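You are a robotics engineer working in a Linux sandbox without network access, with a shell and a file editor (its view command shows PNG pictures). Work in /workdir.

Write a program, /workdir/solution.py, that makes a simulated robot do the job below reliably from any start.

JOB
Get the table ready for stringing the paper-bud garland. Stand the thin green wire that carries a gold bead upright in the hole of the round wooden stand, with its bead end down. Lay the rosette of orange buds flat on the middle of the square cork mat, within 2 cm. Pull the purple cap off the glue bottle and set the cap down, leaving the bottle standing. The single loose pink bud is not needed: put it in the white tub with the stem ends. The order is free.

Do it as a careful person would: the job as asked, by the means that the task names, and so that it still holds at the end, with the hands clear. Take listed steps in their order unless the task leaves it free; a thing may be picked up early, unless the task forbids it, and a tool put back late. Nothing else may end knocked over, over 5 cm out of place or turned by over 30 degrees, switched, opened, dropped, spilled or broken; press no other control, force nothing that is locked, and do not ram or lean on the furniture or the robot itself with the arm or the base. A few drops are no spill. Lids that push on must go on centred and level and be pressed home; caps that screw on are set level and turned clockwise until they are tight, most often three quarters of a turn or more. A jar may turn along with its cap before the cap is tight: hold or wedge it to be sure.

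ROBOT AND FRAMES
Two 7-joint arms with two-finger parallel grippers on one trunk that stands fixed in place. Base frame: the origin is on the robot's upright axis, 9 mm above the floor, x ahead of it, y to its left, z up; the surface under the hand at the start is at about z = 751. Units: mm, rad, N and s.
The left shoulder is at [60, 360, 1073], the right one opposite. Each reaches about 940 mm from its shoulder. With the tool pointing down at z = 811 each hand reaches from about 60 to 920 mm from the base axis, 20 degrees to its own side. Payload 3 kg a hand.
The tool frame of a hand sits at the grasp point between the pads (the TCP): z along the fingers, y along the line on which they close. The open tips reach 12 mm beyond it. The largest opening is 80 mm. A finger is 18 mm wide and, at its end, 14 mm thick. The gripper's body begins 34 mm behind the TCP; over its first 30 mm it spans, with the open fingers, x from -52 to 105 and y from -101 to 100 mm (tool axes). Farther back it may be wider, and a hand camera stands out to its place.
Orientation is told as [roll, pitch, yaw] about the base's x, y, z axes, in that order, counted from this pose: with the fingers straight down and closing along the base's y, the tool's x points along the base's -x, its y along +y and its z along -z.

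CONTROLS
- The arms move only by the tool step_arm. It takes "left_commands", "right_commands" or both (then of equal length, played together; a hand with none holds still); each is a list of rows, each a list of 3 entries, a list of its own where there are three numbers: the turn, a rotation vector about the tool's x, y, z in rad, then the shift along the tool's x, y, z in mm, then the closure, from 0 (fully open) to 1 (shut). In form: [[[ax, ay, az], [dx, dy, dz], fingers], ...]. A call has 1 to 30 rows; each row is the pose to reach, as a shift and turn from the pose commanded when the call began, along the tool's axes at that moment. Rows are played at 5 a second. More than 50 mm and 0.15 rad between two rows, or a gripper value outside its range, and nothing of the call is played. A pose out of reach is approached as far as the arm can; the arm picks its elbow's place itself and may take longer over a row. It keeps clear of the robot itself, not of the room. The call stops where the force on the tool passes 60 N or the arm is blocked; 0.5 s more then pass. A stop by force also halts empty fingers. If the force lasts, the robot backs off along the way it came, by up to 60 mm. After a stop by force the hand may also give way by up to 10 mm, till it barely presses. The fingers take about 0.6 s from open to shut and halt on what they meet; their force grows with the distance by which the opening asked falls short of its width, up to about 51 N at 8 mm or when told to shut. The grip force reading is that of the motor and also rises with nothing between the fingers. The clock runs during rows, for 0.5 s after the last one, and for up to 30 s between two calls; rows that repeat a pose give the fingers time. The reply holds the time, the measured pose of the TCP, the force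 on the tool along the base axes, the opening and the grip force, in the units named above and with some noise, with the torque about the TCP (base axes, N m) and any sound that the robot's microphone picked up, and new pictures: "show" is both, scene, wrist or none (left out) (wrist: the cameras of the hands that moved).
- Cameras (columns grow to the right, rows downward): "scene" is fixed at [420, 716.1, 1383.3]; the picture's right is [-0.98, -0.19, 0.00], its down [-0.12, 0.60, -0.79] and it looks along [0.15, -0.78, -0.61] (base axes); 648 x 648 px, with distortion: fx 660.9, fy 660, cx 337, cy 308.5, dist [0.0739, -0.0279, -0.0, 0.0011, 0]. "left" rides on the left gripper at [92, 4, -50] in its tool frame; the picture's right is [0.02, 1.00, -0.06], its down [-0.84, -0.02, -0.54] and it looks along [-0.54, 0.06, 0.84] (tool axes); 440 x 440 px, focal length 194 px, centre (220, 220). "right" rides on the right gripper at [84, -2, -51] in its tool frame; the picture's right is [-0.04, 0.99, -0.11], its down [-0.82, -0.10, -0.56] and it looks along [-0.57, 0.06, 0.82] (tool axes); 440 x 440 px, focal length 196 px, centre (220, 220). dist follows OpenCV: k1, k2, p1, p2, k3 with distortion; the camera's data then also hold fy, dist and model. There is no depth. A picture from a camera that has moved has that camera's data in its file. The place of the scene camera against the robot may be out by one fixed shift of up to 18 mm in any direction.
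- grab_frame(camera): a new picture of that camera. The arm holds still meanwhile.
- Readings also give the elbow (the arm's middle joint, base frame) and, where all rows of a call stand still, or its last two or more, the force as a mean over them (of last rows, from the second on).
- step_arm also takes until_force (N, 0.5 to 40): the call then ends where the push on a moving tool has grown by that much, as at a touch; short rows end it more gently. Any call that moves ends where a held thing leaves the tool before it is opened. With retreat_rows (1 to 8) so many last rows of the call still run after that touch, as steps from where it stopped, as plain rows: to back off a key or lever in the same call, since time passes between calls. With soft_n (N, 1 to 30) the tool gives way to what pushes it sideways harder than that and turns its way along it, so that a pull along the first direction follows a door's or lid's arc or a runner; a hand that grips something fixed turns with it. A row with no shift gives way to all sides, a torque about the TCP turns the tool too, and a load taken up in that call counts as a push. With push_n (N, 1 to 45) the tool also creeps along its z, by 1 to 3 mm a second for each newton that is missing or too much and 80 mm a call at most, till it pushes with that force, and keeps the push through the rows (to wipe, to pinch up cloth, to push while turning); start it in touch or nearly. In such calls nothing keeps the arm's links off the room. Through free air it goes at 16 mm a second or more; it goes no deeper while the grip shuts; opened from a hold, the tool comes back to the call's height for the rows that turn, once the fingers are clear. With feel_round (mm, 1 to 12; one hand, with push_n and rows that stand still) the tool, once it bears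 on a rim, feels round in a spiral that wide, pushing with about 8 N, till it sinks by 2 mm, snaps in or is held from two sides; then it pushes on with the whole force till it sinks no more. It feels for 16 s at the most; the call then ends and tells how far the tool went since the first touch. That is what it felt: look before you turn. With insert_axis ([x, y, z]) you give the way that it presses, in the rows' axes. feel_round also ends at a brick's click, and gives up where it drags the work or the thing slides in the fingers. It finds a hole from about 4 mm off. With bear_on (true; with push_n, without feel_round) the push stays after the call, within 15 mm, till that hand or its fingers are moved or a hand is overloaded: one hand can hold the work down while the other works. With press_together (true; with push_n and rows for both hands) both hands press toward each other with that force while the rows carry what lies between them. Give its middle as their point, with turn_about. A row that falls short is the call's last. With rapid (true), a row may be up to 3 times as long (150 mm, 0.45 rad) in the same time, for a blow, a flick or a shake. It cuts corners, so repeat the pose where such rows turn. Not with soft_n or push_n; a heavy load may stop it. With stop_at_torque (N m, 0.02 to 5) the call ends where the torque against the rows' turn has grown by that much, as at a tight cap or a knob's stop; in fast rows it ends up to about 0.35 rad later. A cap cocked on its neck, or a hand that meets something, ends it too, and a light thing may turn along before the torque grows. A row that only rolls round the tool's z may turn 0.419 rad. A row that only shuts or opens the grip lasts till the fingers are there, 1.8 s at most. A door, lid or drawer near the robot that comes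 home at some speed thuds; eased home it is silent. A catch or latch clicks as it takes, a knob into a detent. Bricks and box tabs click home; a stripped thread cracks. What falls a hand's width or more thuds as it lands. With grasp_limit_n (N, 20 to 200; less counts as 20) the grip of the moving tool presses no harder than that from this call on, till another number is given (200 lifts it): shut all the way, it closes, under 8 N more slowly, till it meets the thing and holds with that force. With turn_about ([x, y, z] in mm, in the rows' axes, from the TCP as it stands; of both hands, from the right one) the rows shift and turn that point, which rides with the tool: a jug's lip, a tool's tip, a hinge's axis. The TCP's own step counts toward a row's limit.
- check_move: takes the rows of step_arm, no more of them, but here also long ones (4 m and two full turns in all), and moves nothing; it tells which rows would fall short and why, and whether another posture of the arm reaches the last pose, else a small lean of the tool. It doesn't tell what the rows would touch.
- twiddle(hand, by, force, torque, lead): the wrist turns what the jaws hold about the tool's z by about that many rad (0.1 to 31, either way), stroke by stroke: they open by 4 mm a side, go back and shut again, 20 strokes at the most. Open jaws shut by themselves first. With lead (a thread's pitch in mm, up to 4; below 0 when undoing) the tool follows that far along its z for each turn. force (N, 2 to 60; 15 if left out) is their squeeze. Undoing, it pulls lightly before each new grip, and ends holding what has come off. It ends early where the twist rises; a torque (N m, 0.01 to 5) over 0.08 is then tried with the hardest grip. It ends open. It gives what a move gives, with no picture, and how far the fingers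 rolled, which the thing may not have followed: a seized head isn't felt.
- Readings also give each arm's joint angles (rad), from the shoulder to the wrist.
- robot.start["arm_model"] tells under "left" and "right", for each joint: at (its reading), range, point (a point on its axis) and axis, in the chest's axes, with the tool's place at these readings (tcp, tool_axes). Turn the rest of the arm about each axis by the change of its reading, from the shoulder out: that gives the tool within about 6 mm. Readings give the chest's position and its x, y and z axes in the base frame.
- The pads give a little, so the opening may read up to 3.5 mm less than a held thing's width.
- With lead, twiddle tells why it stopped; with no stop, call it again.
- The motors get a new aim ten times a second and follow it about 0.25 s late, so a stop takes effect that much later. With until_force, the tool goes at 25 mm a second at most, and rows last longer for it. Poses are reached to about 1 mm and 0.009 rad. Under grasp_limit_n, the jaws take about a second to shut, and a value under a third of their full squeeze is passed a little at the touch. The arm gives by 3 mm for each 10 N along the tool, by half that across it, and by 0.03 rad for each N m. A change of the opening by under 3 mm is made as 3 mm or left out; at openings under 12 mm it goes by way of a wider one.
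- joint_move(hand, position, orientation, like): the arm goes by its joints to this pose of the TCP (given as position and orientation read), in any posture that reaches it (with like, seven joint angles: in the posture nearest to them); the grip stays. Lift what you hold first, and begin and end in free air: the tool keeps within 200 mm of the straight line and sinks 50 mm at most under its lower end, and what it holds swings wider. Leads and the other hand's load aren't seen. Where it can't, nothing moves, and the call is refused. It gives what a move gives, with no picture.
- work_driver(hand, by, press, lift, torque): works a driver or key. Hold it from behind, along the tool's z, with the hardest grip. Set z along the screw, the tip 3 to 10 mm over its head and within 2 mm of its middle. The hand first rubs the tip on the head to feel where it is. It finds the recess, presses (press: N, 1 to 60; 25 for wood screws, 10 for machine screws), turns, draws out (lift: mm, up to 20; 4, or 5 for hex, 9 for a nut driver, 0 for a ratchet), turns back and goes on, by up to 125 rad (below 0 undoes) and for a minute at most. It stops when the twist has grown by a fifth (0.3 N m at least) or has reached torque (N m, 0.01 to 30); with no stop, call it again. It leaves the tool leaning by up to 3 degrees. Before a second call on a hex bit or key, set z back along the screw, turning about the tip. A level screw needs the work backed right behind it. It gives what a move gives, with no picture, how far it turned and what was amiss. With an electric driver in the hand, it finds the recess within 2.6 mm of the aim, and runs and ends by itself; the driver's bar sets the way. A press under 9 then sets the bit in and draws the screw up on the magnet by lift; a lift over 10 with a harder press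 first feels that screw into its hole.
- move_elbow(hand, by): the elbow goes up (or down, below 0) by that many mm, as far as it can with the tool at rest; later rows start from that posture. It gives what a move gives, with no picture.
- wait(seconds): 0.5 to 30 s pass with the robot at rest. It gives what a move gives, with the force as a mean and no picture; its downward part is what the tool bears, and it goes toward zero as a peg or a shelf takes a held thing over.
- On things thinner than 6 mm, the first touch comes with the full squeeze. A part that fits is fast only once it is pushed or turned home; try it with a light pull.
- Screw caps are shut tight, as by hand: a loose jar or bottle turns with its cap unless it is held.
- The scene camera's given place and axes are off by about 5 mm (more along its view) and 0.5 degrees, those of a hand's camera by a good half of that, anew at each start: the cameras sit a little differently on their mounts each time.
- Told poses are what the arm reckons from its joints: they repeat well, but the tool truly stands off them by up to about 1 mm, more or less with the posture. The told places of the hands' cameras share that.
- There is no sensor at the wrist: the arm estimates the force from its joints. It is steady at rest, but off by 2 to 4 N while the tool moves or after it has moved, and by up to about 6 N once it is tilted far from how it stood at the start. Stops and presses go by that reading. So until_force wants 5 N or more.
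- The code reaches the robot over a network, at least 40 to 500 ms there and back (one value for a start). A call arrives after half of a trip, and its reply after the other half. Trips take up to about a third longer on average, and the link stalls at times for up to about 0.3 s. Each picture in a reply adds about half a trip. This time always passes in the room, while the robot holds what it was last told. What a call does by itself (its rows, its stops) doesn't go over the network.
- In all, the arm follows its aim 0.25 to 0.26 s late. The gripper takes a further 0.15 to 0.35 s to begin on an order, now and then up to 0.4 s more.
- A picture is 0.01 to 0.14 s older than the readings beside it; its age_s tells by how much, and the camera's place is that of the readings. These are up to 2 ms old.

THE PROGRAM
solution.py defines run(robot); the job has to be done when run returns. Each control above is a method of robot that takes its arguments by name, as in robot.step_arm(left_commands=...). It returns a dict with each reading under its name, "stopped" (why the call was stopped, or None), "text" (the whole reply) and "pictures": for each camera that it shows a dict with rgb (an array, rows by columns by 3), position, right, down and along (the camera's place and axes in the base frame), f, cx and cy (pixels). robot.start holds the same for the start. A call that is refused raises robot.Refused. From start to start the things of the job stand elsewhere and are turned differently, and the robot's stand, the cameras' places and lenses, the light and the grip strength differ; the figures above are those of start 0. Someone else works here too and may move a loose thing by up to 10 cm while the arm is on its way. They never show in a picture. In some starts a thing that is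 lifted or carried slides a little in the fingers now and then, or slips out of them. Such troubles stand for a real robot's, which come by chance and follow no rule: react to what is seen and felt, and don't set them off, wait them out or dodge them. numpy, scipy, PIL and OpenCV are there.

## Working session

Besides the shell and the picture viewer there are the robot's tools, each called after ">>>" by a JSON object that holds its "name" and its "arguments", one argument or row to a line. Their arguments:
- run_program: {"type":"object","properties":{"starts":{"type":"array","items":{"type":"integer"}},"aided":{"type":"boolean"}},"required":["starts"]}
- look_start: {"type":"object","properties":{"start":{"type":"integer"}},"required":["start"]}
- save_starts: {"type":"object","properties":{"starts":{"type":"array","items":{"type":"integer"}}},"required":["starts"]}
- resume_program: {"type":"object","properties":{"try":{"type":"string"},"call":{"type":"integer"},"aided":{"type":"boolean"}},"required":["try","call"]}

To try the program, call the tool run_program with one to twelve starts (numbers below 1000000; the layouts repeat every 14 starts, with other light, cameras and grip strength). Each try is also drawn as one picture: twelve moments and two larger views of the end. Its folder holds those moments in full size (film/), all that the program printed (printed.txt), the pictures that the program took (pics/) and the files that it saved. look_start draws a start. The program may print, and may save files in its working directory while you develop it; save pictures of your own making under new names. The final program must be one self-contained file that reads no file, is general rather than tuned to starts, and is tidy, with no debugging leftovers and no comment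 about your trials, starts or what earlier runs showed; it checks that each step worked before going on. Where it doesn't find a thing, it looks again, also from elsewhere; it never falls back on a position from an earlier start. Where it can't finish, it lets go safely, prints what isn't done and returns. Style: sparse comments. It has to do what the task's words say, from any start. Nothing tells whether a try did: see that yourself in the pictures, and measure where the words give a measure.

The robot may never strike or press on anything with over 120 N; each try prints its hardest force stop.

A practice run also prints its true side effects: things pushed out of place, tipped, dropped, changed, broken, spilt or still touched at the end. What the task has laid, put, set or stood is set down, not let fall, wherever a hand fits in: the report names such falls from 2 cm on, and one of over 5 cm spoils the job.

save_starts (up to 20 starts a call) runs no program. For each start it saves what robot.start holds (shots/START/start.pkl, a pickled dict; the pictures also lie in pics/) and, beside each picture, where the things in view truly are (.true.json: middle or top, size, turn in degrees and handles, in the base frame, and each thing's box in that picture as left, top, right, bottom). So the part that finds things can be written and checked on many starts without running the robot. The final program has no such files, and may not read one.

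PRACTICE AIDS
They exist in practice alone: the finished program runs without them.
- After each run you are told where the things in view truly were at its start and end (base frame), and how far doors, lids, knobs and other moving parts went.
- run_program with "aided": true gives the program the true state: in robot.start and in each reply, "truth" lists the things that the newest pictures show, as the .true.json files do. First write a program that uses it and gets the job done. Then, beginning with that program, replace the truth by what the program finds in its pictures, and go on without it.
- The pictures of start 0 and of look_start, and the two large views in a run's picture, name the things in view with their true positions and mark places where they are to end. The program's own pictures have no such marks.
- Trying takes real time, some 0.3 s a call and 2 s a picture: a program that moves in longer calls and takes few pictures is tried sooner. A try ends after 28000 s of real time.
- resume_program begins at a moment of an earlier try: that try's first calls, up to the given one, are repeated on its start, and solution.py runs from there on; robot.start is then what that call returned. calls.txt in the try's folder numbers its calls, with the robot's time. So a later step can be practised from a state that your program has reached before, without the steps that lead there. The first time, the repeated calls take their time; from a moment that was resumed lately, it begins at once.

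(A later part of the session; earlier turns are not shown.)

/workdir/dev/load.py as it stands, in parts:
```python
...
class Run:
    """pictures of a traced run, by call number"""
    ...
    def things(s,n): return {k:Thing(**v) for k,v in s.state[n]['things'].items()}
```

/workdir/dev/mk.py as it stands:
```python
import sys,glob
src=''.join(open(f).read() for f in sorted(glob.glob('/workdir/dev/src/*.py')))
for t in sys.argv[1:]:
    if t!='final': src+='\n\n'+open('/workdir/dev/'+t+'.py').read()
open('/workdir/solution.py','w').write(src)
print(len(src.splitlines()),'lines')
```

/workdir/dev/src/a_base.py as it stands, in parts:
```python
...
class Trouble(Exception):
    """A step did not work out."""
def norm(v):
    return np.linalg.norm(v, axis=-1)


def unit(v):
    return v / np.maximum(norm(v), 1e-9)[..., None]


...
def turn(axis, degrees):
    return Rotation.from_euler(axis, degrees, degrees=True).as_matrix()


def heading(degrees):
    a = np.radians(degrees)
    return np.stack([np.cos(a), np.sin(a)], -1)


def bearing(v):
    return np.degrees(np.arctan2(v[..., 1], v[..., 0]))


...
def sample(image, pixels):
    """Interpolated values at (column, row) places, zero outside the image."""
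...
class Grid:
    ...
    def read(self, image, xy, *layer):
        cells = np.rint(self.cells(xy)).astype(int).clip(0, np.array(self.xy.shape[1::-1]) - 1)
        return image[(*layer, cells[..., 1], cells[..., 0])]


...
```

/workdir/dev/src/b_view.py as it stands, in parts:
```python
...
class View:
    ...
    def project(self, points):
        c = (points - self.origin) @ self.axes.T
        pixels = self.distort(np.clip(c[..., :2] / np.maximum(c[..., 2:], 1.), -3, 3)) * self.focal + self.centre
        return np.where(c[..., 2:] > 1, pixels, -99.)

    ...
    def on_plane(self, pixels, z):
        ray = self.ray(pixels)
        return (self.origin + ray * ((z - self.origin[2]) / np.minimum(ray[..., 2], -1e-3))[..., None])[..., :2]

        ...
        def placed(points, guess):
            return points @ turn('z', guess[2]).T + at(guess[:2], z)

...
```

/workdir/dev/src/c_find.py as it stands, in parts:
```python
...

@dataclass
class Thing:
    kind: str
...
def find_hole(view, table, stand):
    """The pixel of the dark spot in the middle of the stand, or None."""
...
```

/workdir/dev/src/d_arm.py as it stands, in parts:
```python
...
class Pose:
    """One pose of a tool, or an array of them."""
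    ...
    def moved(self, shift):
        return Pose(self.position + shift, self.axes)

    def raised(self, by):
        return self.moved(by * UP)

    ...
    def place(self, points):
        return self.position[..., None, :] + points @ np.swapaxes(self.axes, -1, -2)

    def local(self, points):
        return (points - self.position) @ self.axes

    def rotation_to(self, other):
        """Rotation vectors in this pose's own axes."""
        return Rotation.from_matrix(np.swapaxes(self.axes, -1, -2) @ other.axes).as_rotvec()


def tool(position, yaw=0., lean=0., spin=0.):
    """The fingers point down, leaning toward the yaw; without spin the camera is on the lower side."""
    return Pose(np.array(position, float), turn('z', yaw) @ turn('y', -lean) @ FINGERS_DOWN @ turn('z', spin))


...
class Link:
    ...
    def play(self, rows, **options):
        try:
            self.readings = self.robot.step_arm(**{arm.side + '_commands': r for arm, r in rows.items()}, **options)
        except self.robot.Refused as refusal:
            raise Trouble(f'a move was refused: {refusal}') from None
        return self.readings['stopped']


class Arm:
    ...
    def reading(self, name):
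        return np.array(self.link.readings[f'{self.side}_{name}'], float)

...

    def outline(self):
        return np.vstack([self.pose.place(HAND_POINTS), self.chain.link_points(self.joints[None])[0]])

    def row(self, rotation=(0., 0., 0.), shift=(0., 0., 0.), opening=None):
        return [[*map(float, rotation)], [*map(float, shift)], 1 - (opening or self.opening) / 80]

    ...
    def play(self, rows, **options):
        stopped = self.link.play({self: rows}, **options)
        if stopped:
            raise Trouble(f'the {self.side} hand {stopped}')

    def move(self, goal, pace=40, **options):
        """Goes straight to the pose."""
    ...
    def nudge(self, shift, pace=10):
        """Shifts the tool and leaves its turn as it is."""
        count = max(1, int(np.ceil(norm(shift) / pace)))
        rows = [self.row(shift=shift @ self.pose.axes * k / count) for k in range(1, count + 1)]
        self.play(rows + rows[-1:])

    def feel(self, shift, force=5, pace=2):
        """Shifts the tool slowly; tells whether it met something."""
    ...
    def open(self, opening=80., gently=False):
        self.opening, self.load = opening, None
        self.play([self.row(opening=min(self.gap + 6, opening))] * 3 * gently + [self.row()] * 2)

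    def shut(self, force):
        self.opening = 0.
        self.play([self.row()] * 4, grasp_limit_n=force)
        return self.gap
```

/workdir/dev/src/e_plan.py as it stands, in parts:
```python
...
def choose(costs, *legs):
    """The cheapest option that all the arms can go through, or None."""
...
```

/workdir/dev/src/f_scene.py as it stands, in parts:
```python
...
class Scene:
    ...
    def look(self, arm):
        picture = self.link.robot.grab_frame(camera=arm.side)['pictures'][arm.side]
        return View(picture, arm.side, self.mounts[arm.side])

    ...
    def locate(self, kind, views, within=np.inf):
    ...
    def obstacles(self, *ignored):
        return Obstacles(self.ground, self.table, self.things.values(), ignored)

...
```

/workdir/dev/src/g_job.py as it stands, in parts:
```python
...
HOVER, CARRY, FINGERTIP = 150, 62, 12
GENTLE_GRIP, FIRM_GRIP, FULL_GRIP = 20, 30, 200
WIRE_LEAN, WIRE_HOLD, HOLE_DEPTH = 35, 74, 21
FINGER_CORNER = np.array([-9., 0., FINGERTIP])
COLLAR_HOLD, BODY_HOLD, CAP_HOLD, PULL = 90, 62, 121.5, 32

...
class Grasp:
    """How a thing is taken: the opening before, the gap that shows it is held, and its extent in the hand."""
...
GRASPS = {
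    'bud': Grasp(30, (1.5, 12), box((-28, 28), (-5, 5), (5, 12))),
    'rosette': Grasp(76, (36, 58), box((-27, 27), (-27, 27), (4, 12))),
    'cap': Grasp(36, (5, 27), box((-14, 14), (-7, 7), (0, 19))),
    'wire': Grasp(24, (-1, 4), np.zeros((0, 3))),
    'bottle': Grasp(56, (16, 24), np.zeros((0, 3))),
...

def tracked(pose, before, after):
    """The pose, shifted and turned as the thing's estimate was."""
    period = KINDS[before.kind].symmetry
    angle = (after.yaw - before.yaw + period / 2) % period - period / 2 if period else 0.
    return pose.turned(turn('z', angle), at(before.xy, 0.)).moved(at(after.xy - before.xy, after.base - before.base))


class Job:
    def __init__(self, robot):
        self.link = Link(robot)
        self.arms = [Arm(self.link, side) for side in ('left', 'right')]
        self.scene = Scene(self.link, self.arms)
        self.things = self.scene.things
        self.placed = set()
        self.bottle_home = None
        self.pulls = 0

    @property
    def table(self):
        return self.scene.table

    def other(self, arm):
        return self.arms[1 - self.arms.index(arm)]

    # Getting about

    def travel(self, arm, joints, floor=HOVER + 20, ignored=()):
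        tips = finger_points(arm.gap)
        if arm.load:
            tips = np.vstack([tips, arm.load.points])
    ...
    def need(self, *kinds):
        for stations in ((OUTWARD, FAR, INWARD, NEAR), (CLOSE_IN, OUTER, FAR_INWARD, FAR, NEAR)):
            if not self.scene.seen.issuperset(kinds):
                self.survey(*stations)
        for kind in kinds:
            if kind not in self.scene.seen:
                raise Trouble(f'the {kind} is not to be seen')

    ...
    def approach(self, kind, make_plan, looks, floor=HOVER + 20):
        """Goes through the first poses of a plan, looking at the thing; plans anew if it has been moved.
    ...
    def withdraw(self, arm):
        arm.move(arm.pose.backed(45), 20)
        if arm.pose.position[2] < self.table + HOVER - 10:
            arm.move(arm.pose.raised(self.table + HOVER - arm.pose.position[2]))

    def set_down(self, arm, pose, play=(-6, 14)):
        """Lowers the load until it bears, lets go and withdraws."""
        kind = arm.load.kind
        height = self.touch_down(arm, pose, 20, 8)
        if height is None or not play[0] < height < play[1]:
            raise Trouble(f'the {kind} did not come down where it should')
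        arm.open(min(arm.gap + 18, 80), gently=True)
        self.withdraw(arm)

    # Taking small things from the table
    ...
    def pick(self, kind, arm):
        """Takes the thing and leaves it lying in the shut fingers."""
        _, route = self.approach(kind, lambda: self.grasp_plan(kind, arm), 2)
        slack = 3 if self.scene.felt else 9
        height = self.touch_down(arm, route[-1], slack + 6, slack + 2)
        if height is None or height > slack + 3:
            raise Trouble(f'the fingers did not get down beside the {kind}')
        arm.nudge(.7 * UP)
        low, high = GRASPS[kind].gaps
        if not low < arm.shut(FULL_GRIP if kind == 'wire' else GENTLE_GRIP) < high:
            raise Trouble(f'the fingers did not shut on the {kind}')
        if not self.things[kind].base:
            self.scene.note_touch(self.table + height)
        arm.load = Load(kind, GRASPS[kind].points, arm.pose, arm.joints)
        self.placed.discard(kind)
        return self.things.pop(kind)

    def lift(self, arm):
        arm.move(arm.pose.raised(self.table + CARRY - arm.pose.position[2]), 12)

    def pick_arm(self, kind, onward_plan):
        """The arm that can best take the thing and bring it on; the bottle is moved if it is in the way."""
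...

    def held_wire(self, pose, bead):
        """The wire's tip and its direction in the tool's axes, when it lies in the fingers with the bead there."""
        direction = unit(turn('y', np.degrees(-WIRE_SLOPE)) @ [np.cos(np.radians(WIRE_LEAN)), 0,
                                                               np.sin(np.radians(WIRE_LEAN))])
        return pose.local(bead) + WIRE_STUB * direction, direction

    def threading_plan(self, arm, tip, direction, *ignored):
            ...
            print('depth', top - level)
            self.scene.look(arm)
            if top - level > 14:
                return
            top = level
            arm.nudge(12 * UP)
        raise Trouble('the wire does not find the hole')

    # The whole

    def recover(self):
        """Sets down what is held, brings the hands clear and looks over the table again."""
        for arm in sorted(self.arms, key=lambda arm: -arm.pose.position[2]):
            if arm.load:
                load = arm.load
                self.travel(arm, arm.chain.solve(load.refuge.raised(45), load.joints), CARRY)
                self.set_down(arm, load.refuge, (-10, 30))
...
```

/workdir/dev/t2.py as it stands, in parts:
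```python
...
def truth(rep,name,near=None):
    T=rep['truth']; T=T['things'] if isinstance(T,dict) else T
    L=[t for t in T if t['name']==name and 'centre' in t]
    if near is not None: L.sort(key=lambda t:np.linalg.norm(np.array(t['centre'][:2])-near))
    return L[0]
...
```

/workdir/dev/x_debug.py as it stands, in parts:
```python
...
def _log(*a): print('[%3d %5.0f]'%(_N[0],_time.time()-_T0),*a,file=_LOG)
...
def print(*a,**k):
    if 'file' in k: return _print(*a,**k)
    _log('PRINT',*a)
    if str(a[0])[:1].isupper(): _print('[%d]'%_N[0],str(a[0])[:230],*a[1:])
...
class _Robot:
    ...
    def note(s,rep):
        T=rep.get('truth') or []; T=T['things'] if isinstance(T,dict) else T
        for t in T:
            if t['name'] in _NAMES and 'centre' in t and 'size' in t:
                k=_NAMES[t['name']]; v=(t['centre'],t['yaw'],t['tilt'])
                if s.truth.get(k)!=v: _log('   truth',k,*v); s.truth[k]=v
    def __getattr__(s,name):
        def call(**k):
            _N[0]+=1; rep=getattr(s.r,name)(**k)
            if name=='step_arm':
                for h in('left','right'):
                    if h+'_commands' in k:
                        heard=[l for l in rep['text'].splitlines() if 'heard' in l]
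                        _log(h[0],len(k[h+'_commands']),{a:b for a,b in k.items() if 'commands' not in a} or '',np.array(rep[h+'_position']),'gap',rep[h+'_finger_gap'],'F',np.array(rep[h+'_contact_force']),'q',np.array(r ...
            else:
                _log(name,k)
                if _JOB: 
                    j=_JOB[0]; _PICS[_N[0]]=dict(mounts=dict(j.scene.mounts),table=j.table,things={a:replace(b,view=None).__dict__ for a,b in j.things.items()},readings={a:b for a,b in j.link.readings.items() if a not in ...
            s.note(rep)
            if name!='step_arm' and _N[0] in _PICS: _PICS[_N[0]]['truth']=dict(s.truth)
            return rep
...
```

View /workdir/view/a.png

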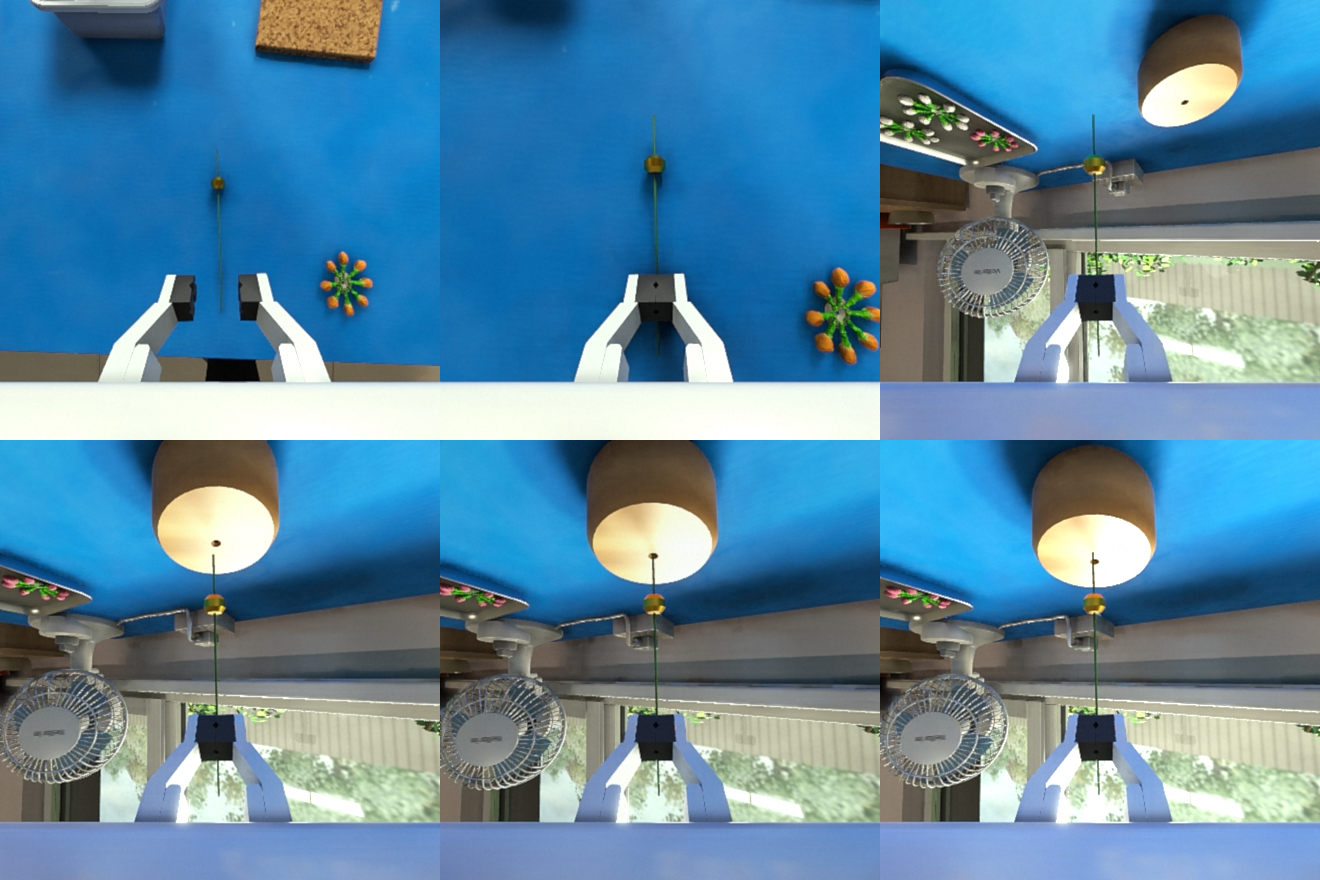

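```bash
cd /workdir && python - <<'E'
import re
p='dev/src/c_find.py'; s=open(p).read()
s=s.replace('''@dataclass
class Kind:''','''def find_tip(view, tip, direction):
    """The pixel at which the held wire ends, looked for round the place where it should, or None."""
    end, inner = view.project(np.array([tip, tip - 10 * direction]))
    along = unit(end - inner)
    across = along[::-1] * [1, -1]
    pixels = end + np.arange(-26, 22, .25)[:, None, None] * along + np.arange(-6, 6.1, .25)[:, None] * across
    left, centre, right = (sample(view.rgb[..., 2], pixels + k * across) for k in (-3, 0, 3))
    dips = np.maximum(1 - (centre + 10) / (np.minimum(left, right) + 10), 0)
    column = ndimage.gaussian_filter1d(dips.mean(0), 2).argmax()
    dips = ndimage.gaussian_filter1d(dips[:, max(column - 3, 0):column + 4].max(1), 1.5)
    depth, last = np.percentile(dips, 75), None
    for _ in range(2):
        last = np.cumsum(dips - depth / 2).argmax()
        depth = np.median(dips[max(last - 28, 0):max(last - 6, 1)])
    return pixels[last, column] if depth > .1 and 12 < last < len(dips) - 6 else None


@dataclass
class Kind:''')
open(p,'w').write(s)

p='dev/src/d_arm.py'; s=open(p).read()
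s=s.replace('''    def outline(self):''','''    @property
    def squeeze(self):
        return float(self.reading('grasp_force'))

    def outline(self):''')
s=s.replace('''        return self.gap
''','''        return self.gap

    def pinch(self, width):
        """Closes step by step on a soft thing, until it presses lightly."""
        for self.opening in np.arange(width - 2, width - 15, -3):
            self.play([self.row()] * 4)
            if self.squeeze > 2.5:
                break
''')
open(p,'w').write(s)

p='dev/src/g_job.py'; s=open(p).read()
s=s.replace('''        arm.open(min(arm.gap + 18, 80), gently=True)
        self.withdraw(arm)
''','''        if kind in ('bud', 'rosette'):
            arm.nudge(1.3 * UP)
        arm.open(min(arm.gap + 18, 80), gently=True)
        self.withdraw(arm)
''')
s=s.replace('''        low, high = GRASPS[kind].gaps
        if not low < arm.shut(FULL_GRIP if kind == 'wire' else GENTLE_GRIP) < high:
''','''        if kind == 'rosette':
            arm.pinch(2 * ROSETTE_RADIUS)
        else:
            arm.shut(FULL_GRIP if kind == 'wire' else GENTLE_GRIP)
        if not grips(arm, kind):
''')
s=s.replace('''def tracked(''','''def grips(arm, kind):
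    low, high = GRASPS[kind].gaps
    return low < arm.gap < high and (kind != 'rosette' or arm.squeeze > 1)


def tracked(''')
a=s.index('    def held_wire'); b=s.index('    # The whole')
s=s[:a]+'''    def threading_plan(self, arm, tip, *ignored):
        stand, costs, routes = self.things['stand'], [], []
        radial = bearing(stand.xy - arm.chain.shoulder[:2])
        for swing, side in product(range(-120, 121, 15), (-1, 1)):
            pose = upright(tip, at(stand.xy, self.table + STAND_TOP), radial + swing)
            aside = at(45 * heading(radial + swing + 90 * side) - 25 * heading(radial + swing), 35.)
            routes.append([pose.moved(aside), pose.raised(25), pose, pose.raised(-HOLE_DEPTH)])
            costs.append(abs(swing) / 20)
        return choose(costs, Leg(arm, routes, self.scene.obstacles(*ignored), 20))

    def stand_wire(self):
        self.need('wire', 'stand')
        arm = self.pick_arm('wire', lambda arm, *ignored: self.threading_plan(arm, WIRE_TIP, *ignored))
        self.pick('wire', arm)
        self.lift(arm)
        _, route = self.approach('stand', lambda: self.threading_plan(arm, WIRE_TIP), 1, CARRY)
        self.thread(arm, bearing(route[0].axes[:, 2]))
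        arm.open(GRASPS['wire'].opening, gently=True)
        self.things['standing wire'] = Thing('standing wire', self.things['stand'].xy)
        self.scene.seen.discard('wire')
        self.withdraw(arm)
        self.scene.look(arm)
        self.placed.add('wire')

    def thread(self, arm, yaw):
        """Touches the stand beside the hole, so that tip and hole are seen in one plane, then goes over and in."""
        top, tip = self.table + STAND_TOP, WIRE_TIP
        for offset in (0, 0, 1.8, -1.8, 0):
            beside = upright(tip, at(self.things['stand'].xy + 14 * heading(yaw + 90), top), yaw)
            arm.move(beside.raised(25), 20)
            if not arm.feel(-40 * UP):
                raise Trouble('the wire does not touch the stand')
            view, touching = self.scene.look(arm), arm.pose
            stand = self.scene.locate('stand', [view], 20) or self.things['stand']
            expected = touching.place(np.array([tip, WIRE_PINCH]))
            pixels = [find_tip(view, at(expected[0], top), unit(expected[0] - expected[1])),
                      find_hole(view, self.table, stand)]
            if any(pixel is None for pixel in pixels):
                raise Trouble('the tip and the hole are not both to be seen')
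            end, hole = at(view.on_plane(pixels, top), top)
            tip = touching.local(end)
            print('tip', tip, WIRE_TIP, end, hole, stand.xy)
            arm.nudge(5 * UP)
            over = upright(tip, hole + at(offset * heading(yaw), 0.), yaw)
            if norm(over.rotation_to(touching)) < .04:
                over = touching.moved(over.place(tip[None])[0] - end)
            arm.move(over.raised(5), 5)
            arm.feel(-UP * (5 + HOLE_DEPTH + 5))
            depth = over.position[2] - arm.pose.position[2]
            print('depth', depth)
            self.scene.look(arm)
            if depth > 14:
                return
            arm.nudge((depth + 8) * UP)
        raise Trouble('the wire does not find the hole')

'''+s[b:]
s=s.replace('''COLLAR_HOLD, BODY''','''WIRE_WAY = turn('y', np.degrees(WIRE_SLOPE) - WIRE_LEAN)[:, 0]
WIRE_PINCH = FINGER_CORNER + turn('y', -WIRE_LEAN) @ [0, 0, WIRE_HOLD * WIRE_SLOPE - BEAD_RADIUS]
WIRE_TIP = WIRE_PINCH + (WIRE_HOLD + WIRE_STUB) * WIRE_WAY
COLLAR_HOLD, BODY''')
s=s.replace("""'wire': Grasp(24, (-1, 4), np.zeros((0, 3))),""","""'wire': Grasp(24, (-1, 4), np.linspace(WIRE_TIP, WIRE_TIP - WIRE_LENGTH * WIRE_WAY, 15)),""")
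s=s.replace('''class Job:''','''def upright(tip, point, yaw):
    """The pose in which a held wire, with its tip there in the tool's axes, stands on that point."""
    way = tip - WIRE_PINCH
    pose = tool(point, yaw, np.degrees(np.arctan2(way[0], way[2])))
    return pose.moved(-pose.axes @ tip)


class Job:''')
open(p,'w').write(s)

p='dev/x_debug.py'; s=open(p).read()
s=s.replace("""if s.truth.get(k)!=v: _log('   truth',k,*v); s.truth[k]=v""","""if s.truth.get(k)!=v:
                    held=''
                    for a in (_JOB[0].arms if _JOB else []):
                        if a.load and a.load.kind==k and a.side+'_position' in rep:
                            P=Pose(np.array(rep[a.side+'_position']),Rotation.from_euler('xyz',rep[a.side+'_orientation']).as_matrix()@FINGERS_DOWN)
                            held='inhand %s'%P.local(np.array(v[0]))
                    _log('   truth',k,*v,held); s.truth[k]=v""")
s=s.replace("""'gap',rep[h+'_finger_gap'],""","""'gap',rep[h+'_finger_gap'],rep[h+'_grasp_force'],""")
s=s.replace("""(rep['stopped'] or '')[:140]""","""'TOUCH' if 'as much as was' in (rep['stopped'] or '') else (rep['stopped'] or '')""")
open(p,'w').write(s)
E
cat > /tmp/a.py <<'E'
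import sys; sys.path.insert(0,'/workdir/dev')
from load import *
print(WIRE_WAY,WIRE_PINCH,WIRE_TIP)
p=tool((0,0,0),0,35,180); p=p.moved(-p.axes@FINGER_CORNER); print(p.place(np.array([WIRE_PINCH,WIRE_TIP])))
u=upright(WIRE_TIP,np.zeros(3),20); print(u.place(np.array([WIRE_PINCH,WIRE_TIP])))
R=Run('009*')
for n in (164,169,171,175,184,188,212):
    v=R.view(n); P=R.pose(n,'left'); t=P.place(WIRE_TIP[None])[0]
    print(n,v.project(t),find_tip(v,t,P.axes@WIRE_WAY))
E
python /tmp/a.py; python dev/mk.py x_debug
```

```text
[0.84 0.   0.54] [-7.51  0.    9.87] [76.96  0.   63.4 ]
[[-0.    0.    2.6 ]
 [99.89  0.    7.19]]
[[  0.   0. 100.]
 [  0.   0.   0.]]
164 [213.41 115.26] [213.14 114.26]
169 [213.64 114.87] [212.87 114.14]
171 [213.46 114.03] [212.96 114.04]
175 [212.98 114.43] [212.7  112.94]
184 [213.67 114.93] [212.6  111.71]
188 [213.12 114.85] [212.77 110.1 ]
212 [213.55 115.11] [211.59 104.4 ]
1542 lines
```

>>> {"name": "run_program", "arguments": {
  "starts": [4,5,7,9],
  "aided": true
}}

```text
start 4: the program crashed; ended at 202 s after 120 calls; force stops 0; side effects: glue/cap is still touched; glue is still touched; picture: runs/011_start4/film.png
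truly, at the start (base frame, mm): garland wire middle [486.0, 52.0, 770.0], turned -86.0 degrees; wire stand middle [915.0, 20.0, 780.0], turned -117.0 degrees; bud rosette middle [449.0, -54.0, 770.0], turned 6.0 degrees; cork mat top [690.0, -24.0, 772.0], turned -98.0 degrees; glue bottle middle [643.0, -230.0, 828.0], turned 83.0 degrees; dyed paper bud middle [601.0, 242.0, 769.0], turned -126.0 degrees; white tub middle [713.0, 152.0, 782.0], turned -90.0 degrees; glue cap middle [643.0, -230.0, 882.0], turned 83.0 degrees; awl middle [661.0, -370.0, 774.0], turned -88.0 degrees; bud rosette middle [864.0, -265.0, 774.0], turned -71.0 degrees; bud rosette middle [860.0, -199.0, 774.0], turned -88.0 degrees; cork mat middle [690.0, -24.0, 769.0], turned -95.0 degrees; medium-stemmed paper bud middle [762.0, 302.0, 774.0], turned 62.0 degrees; steel tray middle [891.0, -231.0, 773.0], turned -88.0 degrees; long-stemmed paper bud middle [782.0, 287.0, 774.0], turned -12.0 degrees; medium-stemmed paper bud middle [786.0, 294.0, 774.0], turned -32.0 degrees
truly, at the end (base frame, mm): garland wire middle [486.0, 52.0, 770.0], turned -86.0 degrees; wire stand middle [915.0, 20.0, 780.0], turned -117.0 degrees; cork mat top [690.0, -24.0, 772.0], turned -98.0 degrees; glue bottle middle [647.0, -228.0, 829.0], turned 84.0 degrees; dyed paper bud middle [707.0, 140.0, 770.0], turned -119.0 degrees; white tub middle [713.0, 152.0, 782.0], turned -90.0 degrees; glue cap middle [790.0, -379.0, 792.0], turned -56.0 degrees; awl middle [661.0, -370.0, 774.0], turned -88.0 degrees; bud rosette middle [864.0, -265.0, 774.0], turned -71.0 degrees; steel tray middle [891.0, -231.0, 773.0], turned -88.0 degrees; bud rosette middle [860.0, -199.0, 774.0], turned -88.0 degrees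; cork mat middle [690.0, -24.0, 769.0], turned -95.0 degrees; bud rosette middle [920.0, -197.0, 774.0], turned -54.0 degrees; desk fan speed dial middle [1003.0, -308.0, 814.0], turned to 0.0 degrees (shut 0.0, open 120.0); desk fan middle [1053.0, -344.0, 910.0], turned -126.0 degrees; white card disc middle [740.0, 59.0, 767.0], turned -71.0 degrees
truly, parts that move: desk fan vanes turns from 0 (shut) to 180 (open) degrees: 0 at the start, 0 to 0 on the way, 0 at the end; thread drawer slides from 0 (shut) to 300 (open) mm: 0 at the start, 0 to 0 on the way, 0 at the end; desk fan speed dial turns from 0 (shut) to 120 (open) degrees: 0 at the start, 0 to 0 on the way, 0 at the end
blocked; the commanded pose is now the measured one.
Traceback (most recent call last):
  File "solution.py", line 1470, in do
    step()
    ~~~~^^
  File "solution.py", line 1529, in g
    r=f(self,*a,**k)
  File "solution.py", line 1360, in uncap
    self.pull_cap(holder, puller, plan, force)
    ~~~~~~~~~~~~~^^^^^^^^^^^^^^^^^^^^^^^^^^^^^
  File "solution.py", line 1529, in g
    r=f(self,*a,**k)
  File "solution.py", line 1384, in pull_cap
    self.rest_cap(puller, rest)
    ~~~~~~~~~~~~~^^^^^^^^^^^^^^
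  File "solution.py", line 1318, in rest_cap
    self.set_down(arm, plan.route[-1], (-8, 20))
    ~~~~~~~~~~~~~^^^^^^^^^^^^^^^^^^^^^^^^^^^^^^^
  File "solution.py", line 1122, in set_down
    height = self.touch_down(arm, pose, 20, 8)
  File "solution.py", line 1529, in g
    r=f(self,*a,**k)
  File "solution.py", line 1108, in touch_down
    while arm.feel(UP * (pose.position[2] - below - arm.pose.position[2])):
          ~~~~~~~~^^^^^^^^^^^^^^^^^^^^^^^^^^^^^^^^^^^^^^^^^^^^^^^^^^^^^^^^
  File "solution.py", line 657, in feel
    raise Trouble(f'the {self.side} hand {stopped}')
<run_path>.Trouble: the right hand stopped in row 11 (right hand): the arm was blocked; the commanded pose is now the measured one

During handling of the above exception, another exception occurred:

Traceback (most recent call last):
  File "solution.py", line 1540, in run
    try: j.do()
         ~~~~^^
  File "solution.py", line 1473, in do
    self.recover()
    ~~~~~~~~~~~~^^
  File "solution.py", line 1529, in g
    r=f(self,*a,**k)
  File "solution.py", line 1452, in recover
    self.set_down(arm, load.refuge, (-10, 30))
    ~~~~~~~~~~~~~^^^^^^^^^^^^^^^^^^^^^^^^^^^^^
  File "solution.py", line 1122, in set_down
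    height = self.touch_down(arm, pose, 20, 8)
  File "solution.py", line 1529, in g
    r=f(self,*a,**k)
  File "solution.py", line 1108, in touch_down
    while arm.feel(UP * (pose.position[2] - below - arm.pose.position[2])):
          ~~~~~~~~^^^^^^^^^^^^^^^^^^^^^^^^^^^^^^^^^^^^^^^^^^^^^^^^^^^^^^^^
  File "solution.py", line 657, in feel
    raise Trouble(f'the {self.side} hand {stopped}')
<run_path>.Trouble: the right hand stopped in row 14 (right hand): the arm was blocked (forearm on something outside); the commanded pose is now the measured one

start 5: the program crashed; ended at 335 s after 168 calls; force stops 0; side effects: none; picture: runs/011_start5/film.png
truly, at the start (base frame, mm): garland wire middle [403.0, 131.0, 772.0], turned -84.0 degrees; wire stand middle [585.0, -78.0, 782.0], turned -19.0 degrees; bud rosette middle [356.0, 35.0, 772.0], turned 160.0 degrees; cork mat top [617.0, 85.0, 774.0], turned -73.0 degrees; glue bottle middle [493.0, -19.0, 830.0], turned -78.0 degrees; dyed paper bud middle [522.0, 290.0, 770.0], turned -30.0 degrees; white tub middle [649.0, 270.0, 784.0], turned -87.0 degrees; glue cap middle [493.0, -19.0, 884.0], turned -78.0 degrees; awl middle [550.0, -246.0, 775.0], turned -88.0 degrees; desk fan vanes middle [948.0, -179.0, 959.0], turned to 0.0 degrees (shut 0.0, open 180.0); bud rosette middle [798.0, -141.0, 776.0], turned -67.0 degrees; bud rosette middle [791.0, -75.0, 776.0], turned -84.0 degrees; steel tray middle [824.0, -105.0, 775.0], turned -84.0 degrees; bud rosette middle [850.0, -70.0, 776.0], turned -50.0 degrees; cork mat middle [617.0, 85.0, 771.0], turned -70.0 degrees; desk fan speed dial middle [940.0, -174.0, 815.0], turned to 0.0 degrees (shut 0.0, open 120.0)
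truly, at the end (base frame, mm): garland wire middle [382.0, 125.0, 772.0], turned -89.0 degrees; wire stand middle [585.0, -78.0, 782.0], turned -19.0 degrees; bud rosette middle [356.0, 36.0, 772.0], turned 160.0 degrees; cork mat top [617.0, 85.0, 774.0], turned -73.0 degrees; glue bottle middle [493.0, -20.0, 830.0], turned -78.0 degrees; dyed paper bud middle [655.0, 261.0, 773.0], turned -59.0 degrees; white tub middle [649.0, 270.0, 784.0], turned -87.0 degrees; awl middle [550.0, -246.0, 775.0], turned -88.0 degrees; glue cap middle [644.0, -200.0, 780.0], turned -131.0 degrees; cork mat middle [617.0, 85.0, 771.0], turned -70.0 degrees; bud rosette middle [791.0, -75.0, 776.0], turned -84.0 degrees; bud rosette middle [798.0, -141.0, 776.0], turned -67.0 degrees; steel tray middle [824.0, -105.0, 775.0], turned -84.0 degrees; bud rosette middle [850.0, -70.0, 776.0], turned -50.0 degrees; printed card disc middle [711.0, 164.0, 768.0], turned -114.0 degrees; white card disc middle [688.0, 192.0, 769.0], turned -84.0 degrees
truly, parts that move: desk fan vanes turns from 0 (shut) to 180 (open) degrees: 0 at the start, 0 to 0 on the way, 0 at the end; desk fan speed dial turns from 0 (shut) to 120 (open) degrees: 0 at the start, 0 to 0 on the way, 0 at the end; thread drawer slides from 0 (shut) to 300 (open) mm: 36.1 at the start, 36.1 to 36.1 on the way, 36.1 at the end
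[44] Could not lay the rosette on the mat: the left hand stopped in row 2 (left hand): the held thing left the tool; the commanded pose is now the measured one.
[65] Could not lay the rosette on the mat: the left hand stopped in row 3 (left hand): the held thing left the tool; the commanded pose is now the measured one.
[85] Could not lay the rosette on the mat: the left hand stopped in row 4 (left hand): the held thing left the tool; the commanded pose is now the measured one.
[119] Could not take the cap off the bottle: the cap is not where it was.
[168] Could not stand the wire in its hole: the wire does not touch the stand.
Traceback (most recent call last):
  File "solution.py", line 1470, in do
    step()
    ~~~~^^
  File "solution.py", line 1529, in g
    r=f(self,*a,**k)
  File "solution.py", line 1404, in stand_wire
    self.thread(arm, bearing(route[0].axes[:, 2]))
    ~~~~~~~~~~~^^^^^^^^^^^^^^^^^^^^^^^^^^^^^^^^^^^
  File "solution.py", line 1419, in thread
    raise Trouble('the wire does not touch the stand')
<run_path>.Trouble: the wire does not touch the stand

During handling of the above exception, another exception occurred:

Traceback (most recent call last):
  File "solution.py", line 1540, in run
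    try: j.do()
         ~~~~^^
  File "solution.py", line 1473, in do
    self.recover()
    ~~~~~~~~~~~~^^
  File "solution.py", line 1529, in g
    r=f(self,*a,**k)
  File "solution.py", line 1451, in recover
    self.travel(arm, arm.chain.solve(load.refuge.raised(45), load.joints), CARRY)
    ~~~~~~~~~~~^^^^^^^^^^^^^^^^^^^^^^^^^^^^^^^^^^^^^^^^^^^^^^^^^^^^^^^^^^^^^^^^^^
  File "solution.py", line 1038, in travel
    raise Trouble(f'there is no clear way for the {arm.side} hand')
<run_path>.Trouble: there is no clear way for the right hand

start 7: the program ran to its end; ended at 270 s after 155 calls; force stops 0; side effects: none; picture: runs/011_start7/film.png
truly, at the start (base frame, mm): garland wire middle [348.0, -32.0, 770.0], turned -99.0 degrees; wire stand middle [793.0, -48.0, 780.0], turned 8.0 degrees; bud rosette middle [403.0, -100.0, 770.0], turned -151.0 degrees; cork mat top [561.0, -119.0, 772.0], turned -74.0 degrees; glue bottle middle [470.0, -207.0, 828.0], turned 87.0 degrees; dyed paper bud middle [451.0, 142.0, 768.0], turned -69.0 degrees; white tub middle [574.0, 59.0, 782.0], turned -66.0 degrees; glue cap middle [470.0, -207.0, 881.0], turned 87.0 degrees; awl middle [472.0, -431.0, 773.0], turned -35.0 degrees; printed card disc middle [653.0, 84.0, 766.0], turned -81.0 degrees; white card disc middle [624.0, -2.0, 766.0], turned -73.0 degrees; white card disc middle [650.0, 17.0, 766.0], turned -108.0 degrees; white card disc middle [660.0, 12.0, 767.0], turned -71.0 degrees; printed card disc middle [664.0, 10.0, 767.0], turned -71.0 degrees; white card disc middle [627.0, -40.0, 766.0], turned -58.0 degrees; printed card disc middle [655.0, -21.0, 766.0], turned -140.0 degrees
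truly, at the end (base frame, mm): garland wire middle [348.0, -32.0, 770.0], turned -99.0 degrees; wire stand middle [793.0, -48.0, 780.0], turned 8.0 degrees; bud rosette middle [405.0, -99.0, 770.0], turned -151.0 degrees; cork mat top [561.0, -119.0, 772.0], turned -74.0 degrees; glue bottle middle [471.0, -206.0, 828.0], turned 87.0 degrees; dyed paper bud middle [580.0, 48.0, 770.0], turned -65.0 degrees; white tub middle [574.0, 59.0, 782.0], turned -66.0 degrees; awl middle [472.0, -431.0, 773.0], turned -35.0 degrees; steel dish middle [496.0, 417.0, 779.0], turned -58.0 degrees; printed card strip middle [515.0, 578.0, 766.0], turned -82.0 degrees; punch button middle [642.0, 512.0, 810.0], slid to -0.0 (shut 0.0, open 8.0); medium-stemmed paper bud middle [626.0, 353.0, 774.0], turned -109.0 degrees; long-stemmed paper bud middle [614.0, 324.0, 775.0], turned -159.0 degrees; medium-stemmed paper bud middle [629.0, 348.0, 773.0], turned -125.0 degrees; long-stemmed paper bud middle [620.0, 308.0, 773.0], turned -59.0 degrees; medium-stemmed paper bud middle [642.0, 352.0, 778.0], turned 30.0 degrees
truly, parts that move: desk fan vanes turns from 0 (shut) to 180 (open) degrees: 0 at the start, 0 to 0 on the way, 0 at the end; punch button slides from 0 (shut) to 8 (open) mm: -0 at the start, -0 to -0 on the way, -0 at the end
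[43] Could not lay the rosette on the mat: the left hand stopped in row 1 (left hand): the held thing left the tool; the commanded pose is now the measured one.
[64] Could not lay the rosette on the mat: the right hand stopped in row 4 (right hand): the held thing left the tool; the commanded pose is now the measured one.
[85] Could not lay the rosette on the mat: the left hand stopped in row 2 (left hand): the held thing left the tool; the commanded pose is now the measured one.
[120] Could not stand the wire in its hole: no hand can bring the wire to its place.
[134] Could not stand the wire in its hole: no hand can bring the wire to its place.
[141] Could not stand the wire in its hole: no hand can bring the wire to its place.
[155] Not done: lay the rosette on the mat; stand the wire in its hole.

start 9: the program crashed; ended at 358 s after 173 calls; force stops 0; side effects: rosette broken; picture: runs/011_start9/film.png
truly, at the start (base frame, mm): garland wire middle [455.0, 17.0, 764.0], turned -107.0 degrees; wire stand middle [604.0, -267.0, 774.0], turned -1.0 degrees; bud rosette middle [420.0, -132.0, 764.0], turned -96.0 degrees; cork mat top [630.0, -95.0, 766.0], turned -99.0 degrees; glue bottle middle [520.0, -74.0, 822.0], turned 98.0 degrees; dyed paper bud middle [553.0, 314.0, 763.0], turned 89.0 degrees; white tub middle [675.0, 89.0, 776.0], turned -70.0 degrees; glue cap middle [520.0, -74.0, 876.0], turned 98.0 degrees; awl middle [562.0, -418.0, 767.0], turned -95.0 degrees; desk fan vanes middle [916.0, -408.0, 951.0], turned to 0.0 degrees (shut 0.0, open 180.0); bud rosette middle [782.0, -274.0, 768.0], turned -95.0 degrees; bud rosette middle [777.0, -340.0, 768.0], turned -78.0 degrees; cork mat middle [630.0, -95.0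, 763.0], turned -96.0 degrees; steel tray middle [809.0, -310.0, 767.0], turned -95.0 degrees; medium-stemmed paper bud middle [751.0, 236.0, 768.0], turned 54.0 degrees; bud rosette middle [842.0, -281.0, 768.0], turned -61.0 degrees
truly, at the end (base frame, mm): garland wire middle [457.0, 20.0, 764.0], turned -111.0 degrees; wire stand middle [604.0, -267.0, 774.0], turned -1.0 degrees; bud rosette middle [433.0, -84.0, 764.0], turned -95.0 degrees; cork mat top [630.0, -95.0, 766.0], turned -99.0 degrees; glue bottle middle [441.0, -299.0, 822.0], turned 98.0 degrees; dyed paper bud middle [677.0, 103.0, 764.0], turned 81.0 degrees; white tub middle [675.0, 89.0, 776.0], turned -70.0 degrees; awl middle [562.0, -418.0, 767.0], turned -95.0 degrees; cork mat middle [630.0, -95.0, 763.0], turned -96.0 degrees; bud rosette middle [782.0, -274.0, 768.0], turned -95.0 degrees; bud rosette middle [777.0, -340.0, 768.0], turned -78.0 degrees; glue cap middle [759.0, -121.0, 772.0], turned 46.0 degrees; steel tray middle [809.0, -310.0, 767.0], turned -95.0 degrees; bud rosette middle [842.0, -281.0, 768.0], turned -61.0 degrees; white card disc middle [752.0, -17.0, 760.0], turned -99.0 degrees; printed card disc middle [784.0, -35.0, 760.0], turned -86.0 degrees
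truly, parts that move: desk fan vanes turns from 0 (shut) to 180 (open) degrees: 0 at the start, 0 to 0 on the way, 0 at the end; thread drawer slides from 0 (shut) to 300 (open) mm: 0 at the start, 0 to 0 on the way, 0 at the end
[42] Could not lay the rosette on the mat: the fingers did not get down beside the rosette.
[92] Could not lay the rosette on the mat: the rosette is not where it was.
[116] Could not lay the rosette on the mat: the fingers did not shut on the rosette.
[173] Could not stand the wire in its hole: the wire does not touch the stand.
Traceback (most recent call last):
  File "solution.py", line 1470, in do
    step()
    ~~~~^^
  File "solution.py", line 1529, in g
    r=f(self,*a,**k)
  File "solution.py", line 1404, in stand_wire
    self.thread(arm, bearing(route[0].axes[:, 2]))
    ~~~~~~~~~~~^^^^^^^^^^^^^^^^^^^^^^^^^^^^^^^^^^^
  File "solution.py", line 1419, in thread
    raise Trouble('the wire does not touch the stand')
<run_path>.Trouble: the wire does not touch the stand

During handling of the above exception, another exception occurred:

Traceback (most recent call last):
  File "solution.py", line 1540, in run
    try: j.do()
         ~~~~^^
  File "solution.py", line 1473, in do
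    self.recover()
    ~~~~~~~~~~~~^^
  File "solution.py", line 1529, in g
    r=f(self,*a,**k)
  File "solution.py", line 1451, in recover
    self.travel(arm, arm.chain.solve(load.refuge.raised(45), load.joints), CARRY)
    ~~~~~~~~~~~^^^^^^^^^^^^^^^^^^^^^^^^^^^^^^^^^^^^^^^^^^^^^^^^^^^^^^^^^^^^^^^^^^
  File "solution.py", line 1038, in travel
    raise Trouble(f'there is no clear way for the {arm.side} hand')
<run_path>.Trouble: there is no clear way for the left hand
```

```bash
cd /workdir && cat > dev/tr.sh <<'E'
#!/bin/bash
# tr.sh tag from to : part of a trace
awk -F'[][ ]+' -v a=$2 -v b=$3 '$2>=a && $2<=b' /workdir/runs/$1*/trace.txt | sed -E 's/np.int64\(([0-9]+)\)/\1/; s/ +/ /g; s/; the commanded pose is now the measured one//; s/\{.until_force.: /{uf /; s/\{.grasp_limit_n.: /{gl /; s/grab_frame \{.camera.: /pic /; s/^\[ ?([0-9]+) [0-9]+\]/\1/' | cut -c1-${4:-170}
E
chmod +x dev/tr.sh; dev/tr.sh 011_start4 37 50; echo; dev/tr.sh 011_start5 38 46; dev/tr.sh 011_start5 60 66;  echo; dev/tr.sh 011_start7 38 44; echo; dev/tr.sh 011_start9 33 43
```

```text
37 pic 'left'}
37 < locate rosette ([449.4, -55.0], 7.5, 0, 1.0) (0.1s)
38 l 4 [449.3 -54.8 829.2] gap 76.4 0.1 F [-0.7 0.2 0.2] q [ 0.4 0.5 0.4 2.1 -0.4 0.6 1.2] 
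39 pic 'left'}
39 < locate rosette ([448.8, -55.0], 7.3, 0, 0.99) (0.0s)
40 l 4 [449.4 -55.2 787.7] gap 76.4 0.0 F [ 0.1 0.7 -0.2] q [ 0.4 0.6 0.4 2.1 -0.4 0.5 1.3] 
41 l 7 {uf 5} [449. -54.9 779.1] gap 76.4 0.0 F [-0.6 0.3 0.1] q [ 0.4 0.6 0.4 2.1 -0.5 0.5 1.3] TOUCH
41 < touch_down left 0.1999999999999318 (3.0s)
42 l 2 [448.9 -55. 779.1] gap 76.4 0.0 F [-0.7 0.3 0.1] q [ 0.4 0.6 0.4 2.1 -0.5 0.5 1.3] 
43 l 4 [448.9 -55.1 780.2] gap 50.8 0.6 F [-0.3 0.3 0. ] q [ 0.4 0.6 0.4 2.1 -0.5 0.5 1.3] stopped in row 4 (left hand): the held thing left the tool
43 PRINT Could not lay the rosette on the mat: the left hand stopped in row 4 (left hand): the held thing left the tool.
43 >> recover
44 l 5 [448.9 -55.1 780.2] gap 75.8 0.0 F [-0.3 0.3 -0.4] q [ 0.4 0.6 0.4 2.1 -0.5 0.5 1.3] 
45 l 4 [448.2 -55. 825.3] gap 75.8 0.0 F [ 0.2 -0.1 -0.2] q [ 0.4 0.5 0.4 2.1 -0.4 0.6 1.2] 
46 l 4 [448.6 -55. 916.5] gap 75.8 0.0 F [-0.6 1.9 -0.1] q [ 0.3 0.3 0.5 2.1 -0.2 0.7 1.1] 
46 >> survey
47 l 16 [ 401.2 429.9 1086.6] gap 79.8 0.1 F [-1. 0.4 0.4] q [-0.1 -0.6 -0. 2.6 -0. 1.1 -0.2] 
48 l 8 [ 519.6 190.7 1036.4] gap 79.8 0.1 F [-1.3 0.7 -0.1] q [0.1 0.1 0.3 2. 0.1 1.4 0.3] 
48 r 8 [ 519.8 -189.5 1036.8] gap 80.0 0.1 F [-0.8 -2.6 1.5] q [-0. 0.1 0.4 2. 0.1 1.4 0.3] 
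49 pic 'left'}
50 pic 'right'}

38 l 4 [354.4 37. 830.3] gap 75.9 0.1 F [ 2. -0.5 0.7] q [ 0.3 0.2 0.5 2.6 -0.3 0.4 1.5] 
39 pic 'left'}
39 < locate rosette ([355.0, 36.0], -18.6, 0, 1.0) (0.1s)
40 l 4 [355.4 35.5 788.7] gap 75.9 0.1 F [0.7 0.1 1.3] q [ 0.4 0.3 0.3 2.6 -0.4 0.3 1.6] 
41 l 7 {uf 5} [356.2 35.6 780.1] gap 75.9 0.0 F [ 1.4 -0.7 0.8] q [ 0.4 0.4 0.3 2.6 -0.5 0.3 1.6] TOUCH
41 < touch_down left -0.1999999999999318 (3.7s)
42 l 2 [356. 35.8 781. ] gap 75.9 0.0 F [ 0.5 -1.2 0.2] q [ 0.4 0.4 0.3 2.6 -0.5 0.3 1.6] 
43 l 4 [356.1 35.7 781. ] gap 49.7 0.4 F [ 1. 0.7 -0.2] q [ 0.4 0.4 0.3 2.6 -0.5 0.3 1.6] 
44 l 4 [356.2 35.6 781.1] gap 41.4 17.9 F [ 1.1 0.6 -0.1] q [ 0.4 0.4 0.3 2.6 -0.5 0.3 1.6] stopped in row 2 (left hand): the held thing left the tool
44 PRINT Could not lay the rosette on the mat: the left hand stopped in row 2 (left hand): the held thing left the tool.
44 >> recover
45 l 5 [356.2 35.6 781.1] gap 66.0 0.0 F [ 1.1 0.6 -0.2] q [ 0.4 0.4 0.3 2.6 -0.5 0.3 1.6] 
46 l 4 [355.6 35.5 825.9] gap 66.0 0.2 F [ 2.1 0. -0.9] q [ 0.3 0.2 0.5 2.6 -0.3 0.4 1.5] 
60 pic 'left'}
60 < locate rosette ([355.1, 36.0], -19.0, 0, 1.0) (0.1s)
61 l 4 [355.2 35.7 789.4] gap 76.8 0.0 F [ 1.1 -0.2 1.3] q [ 0.4 0.3 0.4 2.6 -0.5 0.3 1.6] 
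62 l 8 {uf 5} [355.9 35.9 780.2] gap 76.8 0.2 F [ 1. -0.2 2.4] q [ 0.4 0.4 0.3 2.5 -0.5 0.3 1.6] TOUCH
62 < touch_down left -0.09999999999990905 (3.6s)
63 l 2 [355.9 35.7 781.5] gap 76.8 0.0 F [0.8 0. 1.2] q [ 0.4 0.4 0.3 2.5 -0.5 0.3 1.6] 
64 l 4 [355.9 35.8 781.5] gap 50.1 1.3 F [0.8 0. 1.2] q [ 0.4 0.4 0.3 2.5 -0.5 0.3 1.6] 
65 l 4 [355.9 35.8 781.5] gap 47.1 0.7 F [0.8 0. 1.2] q [ 0.4 0.4 0.3 2.5 -0.5 0.3 1.6] stopped in row 3 (left hand): the held thing left the tool
65 PRINT Could not lay the rosette on the mat: the left hand stopped in row 3 (left hand): the held thing left the tool.
65 >> recover
66 l 5 [355.9 35.7 781.5] gap 72.2 0.1 F [0.8 0. 1.1] q [ 0.4 0.4 0.3 2.5 -0.5 0.3 1.6] 

38 l 4 [ 401.9 -100.1 828.6] gap 75.7 0.1 F [-1.7 0.2 0.8] q [ 0.7 0.5 0.2 2.1 -0.2 0.6 0.1] 
39 pic 'left'}
39 < locate rosette ([403.0, -100.8], -14.1, 0, 1.0) (0.0s)
40 l 4 [ 403.6 -101.7 787.9] gap 75.7 0.0 F [-1.9 0.3 1.5] q [ 0.7 0.6 0.2 2.1 -0.3 0.5 0.1] 
41 l 8 {uf 5} [ 403.8 -101.1 778.4] gap 75.7 0.0 F [-1. -0.3 1.6] q [ 0.7 0.6 0.2 2.1 -0.3 0.5 0.1] TOUCH
41 < touch_down left -1.1368683772161603e-13 (3.2s)
42 l 2 [ 404. -101.2 779.7] gap 75.7 0.1 F [-1.6 0. 1.3] q [ 0.7 0.6 0.2 2.1 -0.3 0.5 0.1] 
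43 l 4 [ 404. -101.3 779.7] gap 49.4 1.1 F [-1.7 -0.1 1.6] q [ 0.7 0.6 0.2 2.1 -0.3 0.5 0.1] stopped in row 1 (left hand): the held thing left the tool
43 PRINT Could not lay the rosette on the mat: the left hand stopped in row 1 (left hand): the held thing left the tool.
43 >> recover
44 l 5 [ 404. -101.3 779.7] gap 74.4 0.0 F [-1.5 -0.1 1.3] q [ 0.7 0.6 0.2 2.1 -0.3 0.5 0.1] 

33 pic 'left'}
33 < locate tub ([675.8, 89.8], 111.0, 0, 0.96) (0.1s)
34 pic 'left'}
34 < locate bud ([675.9, 91.7], 82.5, 3, 0.71) (0.0s)
34 >> transfer rosette mat
34 < grasp_plan rosette left ('left', 14.9, 0, [0.9, 0.4, -0.0, 2.0, 0.0, 0.8, 0.9]) (0.1s)
34 < laying_plan left mat rosette ('left', 5.6, 3, [0.7, 0.9, 0.0, 1.4, -0.0, 0.9, -2.6]) (0.0s)
34 < grasp_plan rosette right ('right', 15.0, 0, [0.5, -0.1, 0.0, 2.6, 0.0, 0.6, 0.6]) (0.1s)
34 < laying_plan right mat rosette ('right', 6.8, 3, [0.4, 0.6, 0.0, 1.9, -0.0, 0.6, -2.6]) (0.0s)
34 < grasp_plan rosette left ('left', 14.9, 0, [0.9, 0.4, -0.0, 2.0, 0.0, 0.8, 0.9]) (0.1s)
35 l 17 [ 419.1 -131.5 910.5] gap 75.8 0.0 F [ 0.6 -0.5 0.4] q [ 0.9 0.4 0.1 2. -0. 0.8 0.9] 
36 l 2 [ 419.1 -131.7 910.5] gap 75.8 0.0 F [-1.6 -0.2 -0.7] q [ 0.9 0.4 0.1 2. -0. 0.8 0.9] 
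37 pic 'left'}
37 < locate rosette ([420.8, -132.0], -4.8, 0, 1.0) (0.1s)
38 l 4 [ 421.1 -132.1 821.6] gap 75.8 0.1 F [ 0.8 0.3 -0.8] q [ 0.9 0.6 0. 2. -0. 0.6 0.9] 
39 pic 'left'}
39 < locate rosette ([420.3, -132.0], -4.8, 0, 1.0) (0.1s)
40 l 4 [ 420.5 -131.9 781.7] gap 75.8 0.1 F [-0.6 -1.2 -1.4] q [ 0.9 0.6 0. 2. -0. 0.5 0.9] 
41 l 8 {uf 5} [ 420.5 -132.5 779.3] gap 75.8 0.0 F [-1. -2.1 0.7] q [ 0.9 0.6 0. 2. -0. 0.5 0.9] TOUCH
42 l 6 {uf 5} [ 420.7 -132.3 778.8] gap 75.8 0.0 F [-0.1 -2. 0.5] q [ 0.9 0.6 0. 2. -0. 0.5 0.9] TOUCH
42 < touch_down left 6.399999999999977 (6.2s)
42 PRINT Could not lay the rosette on the mat: the fingers did not get down beside the rosette.
42 >> recover
43 l 5 [ 420.7 -132.3 778.9] gap 79.8 0.1 F [ 0.8 -1.9 -0.5] q [ 0.9 0.6 0. 2. -0. 0.5 0.9] 
```

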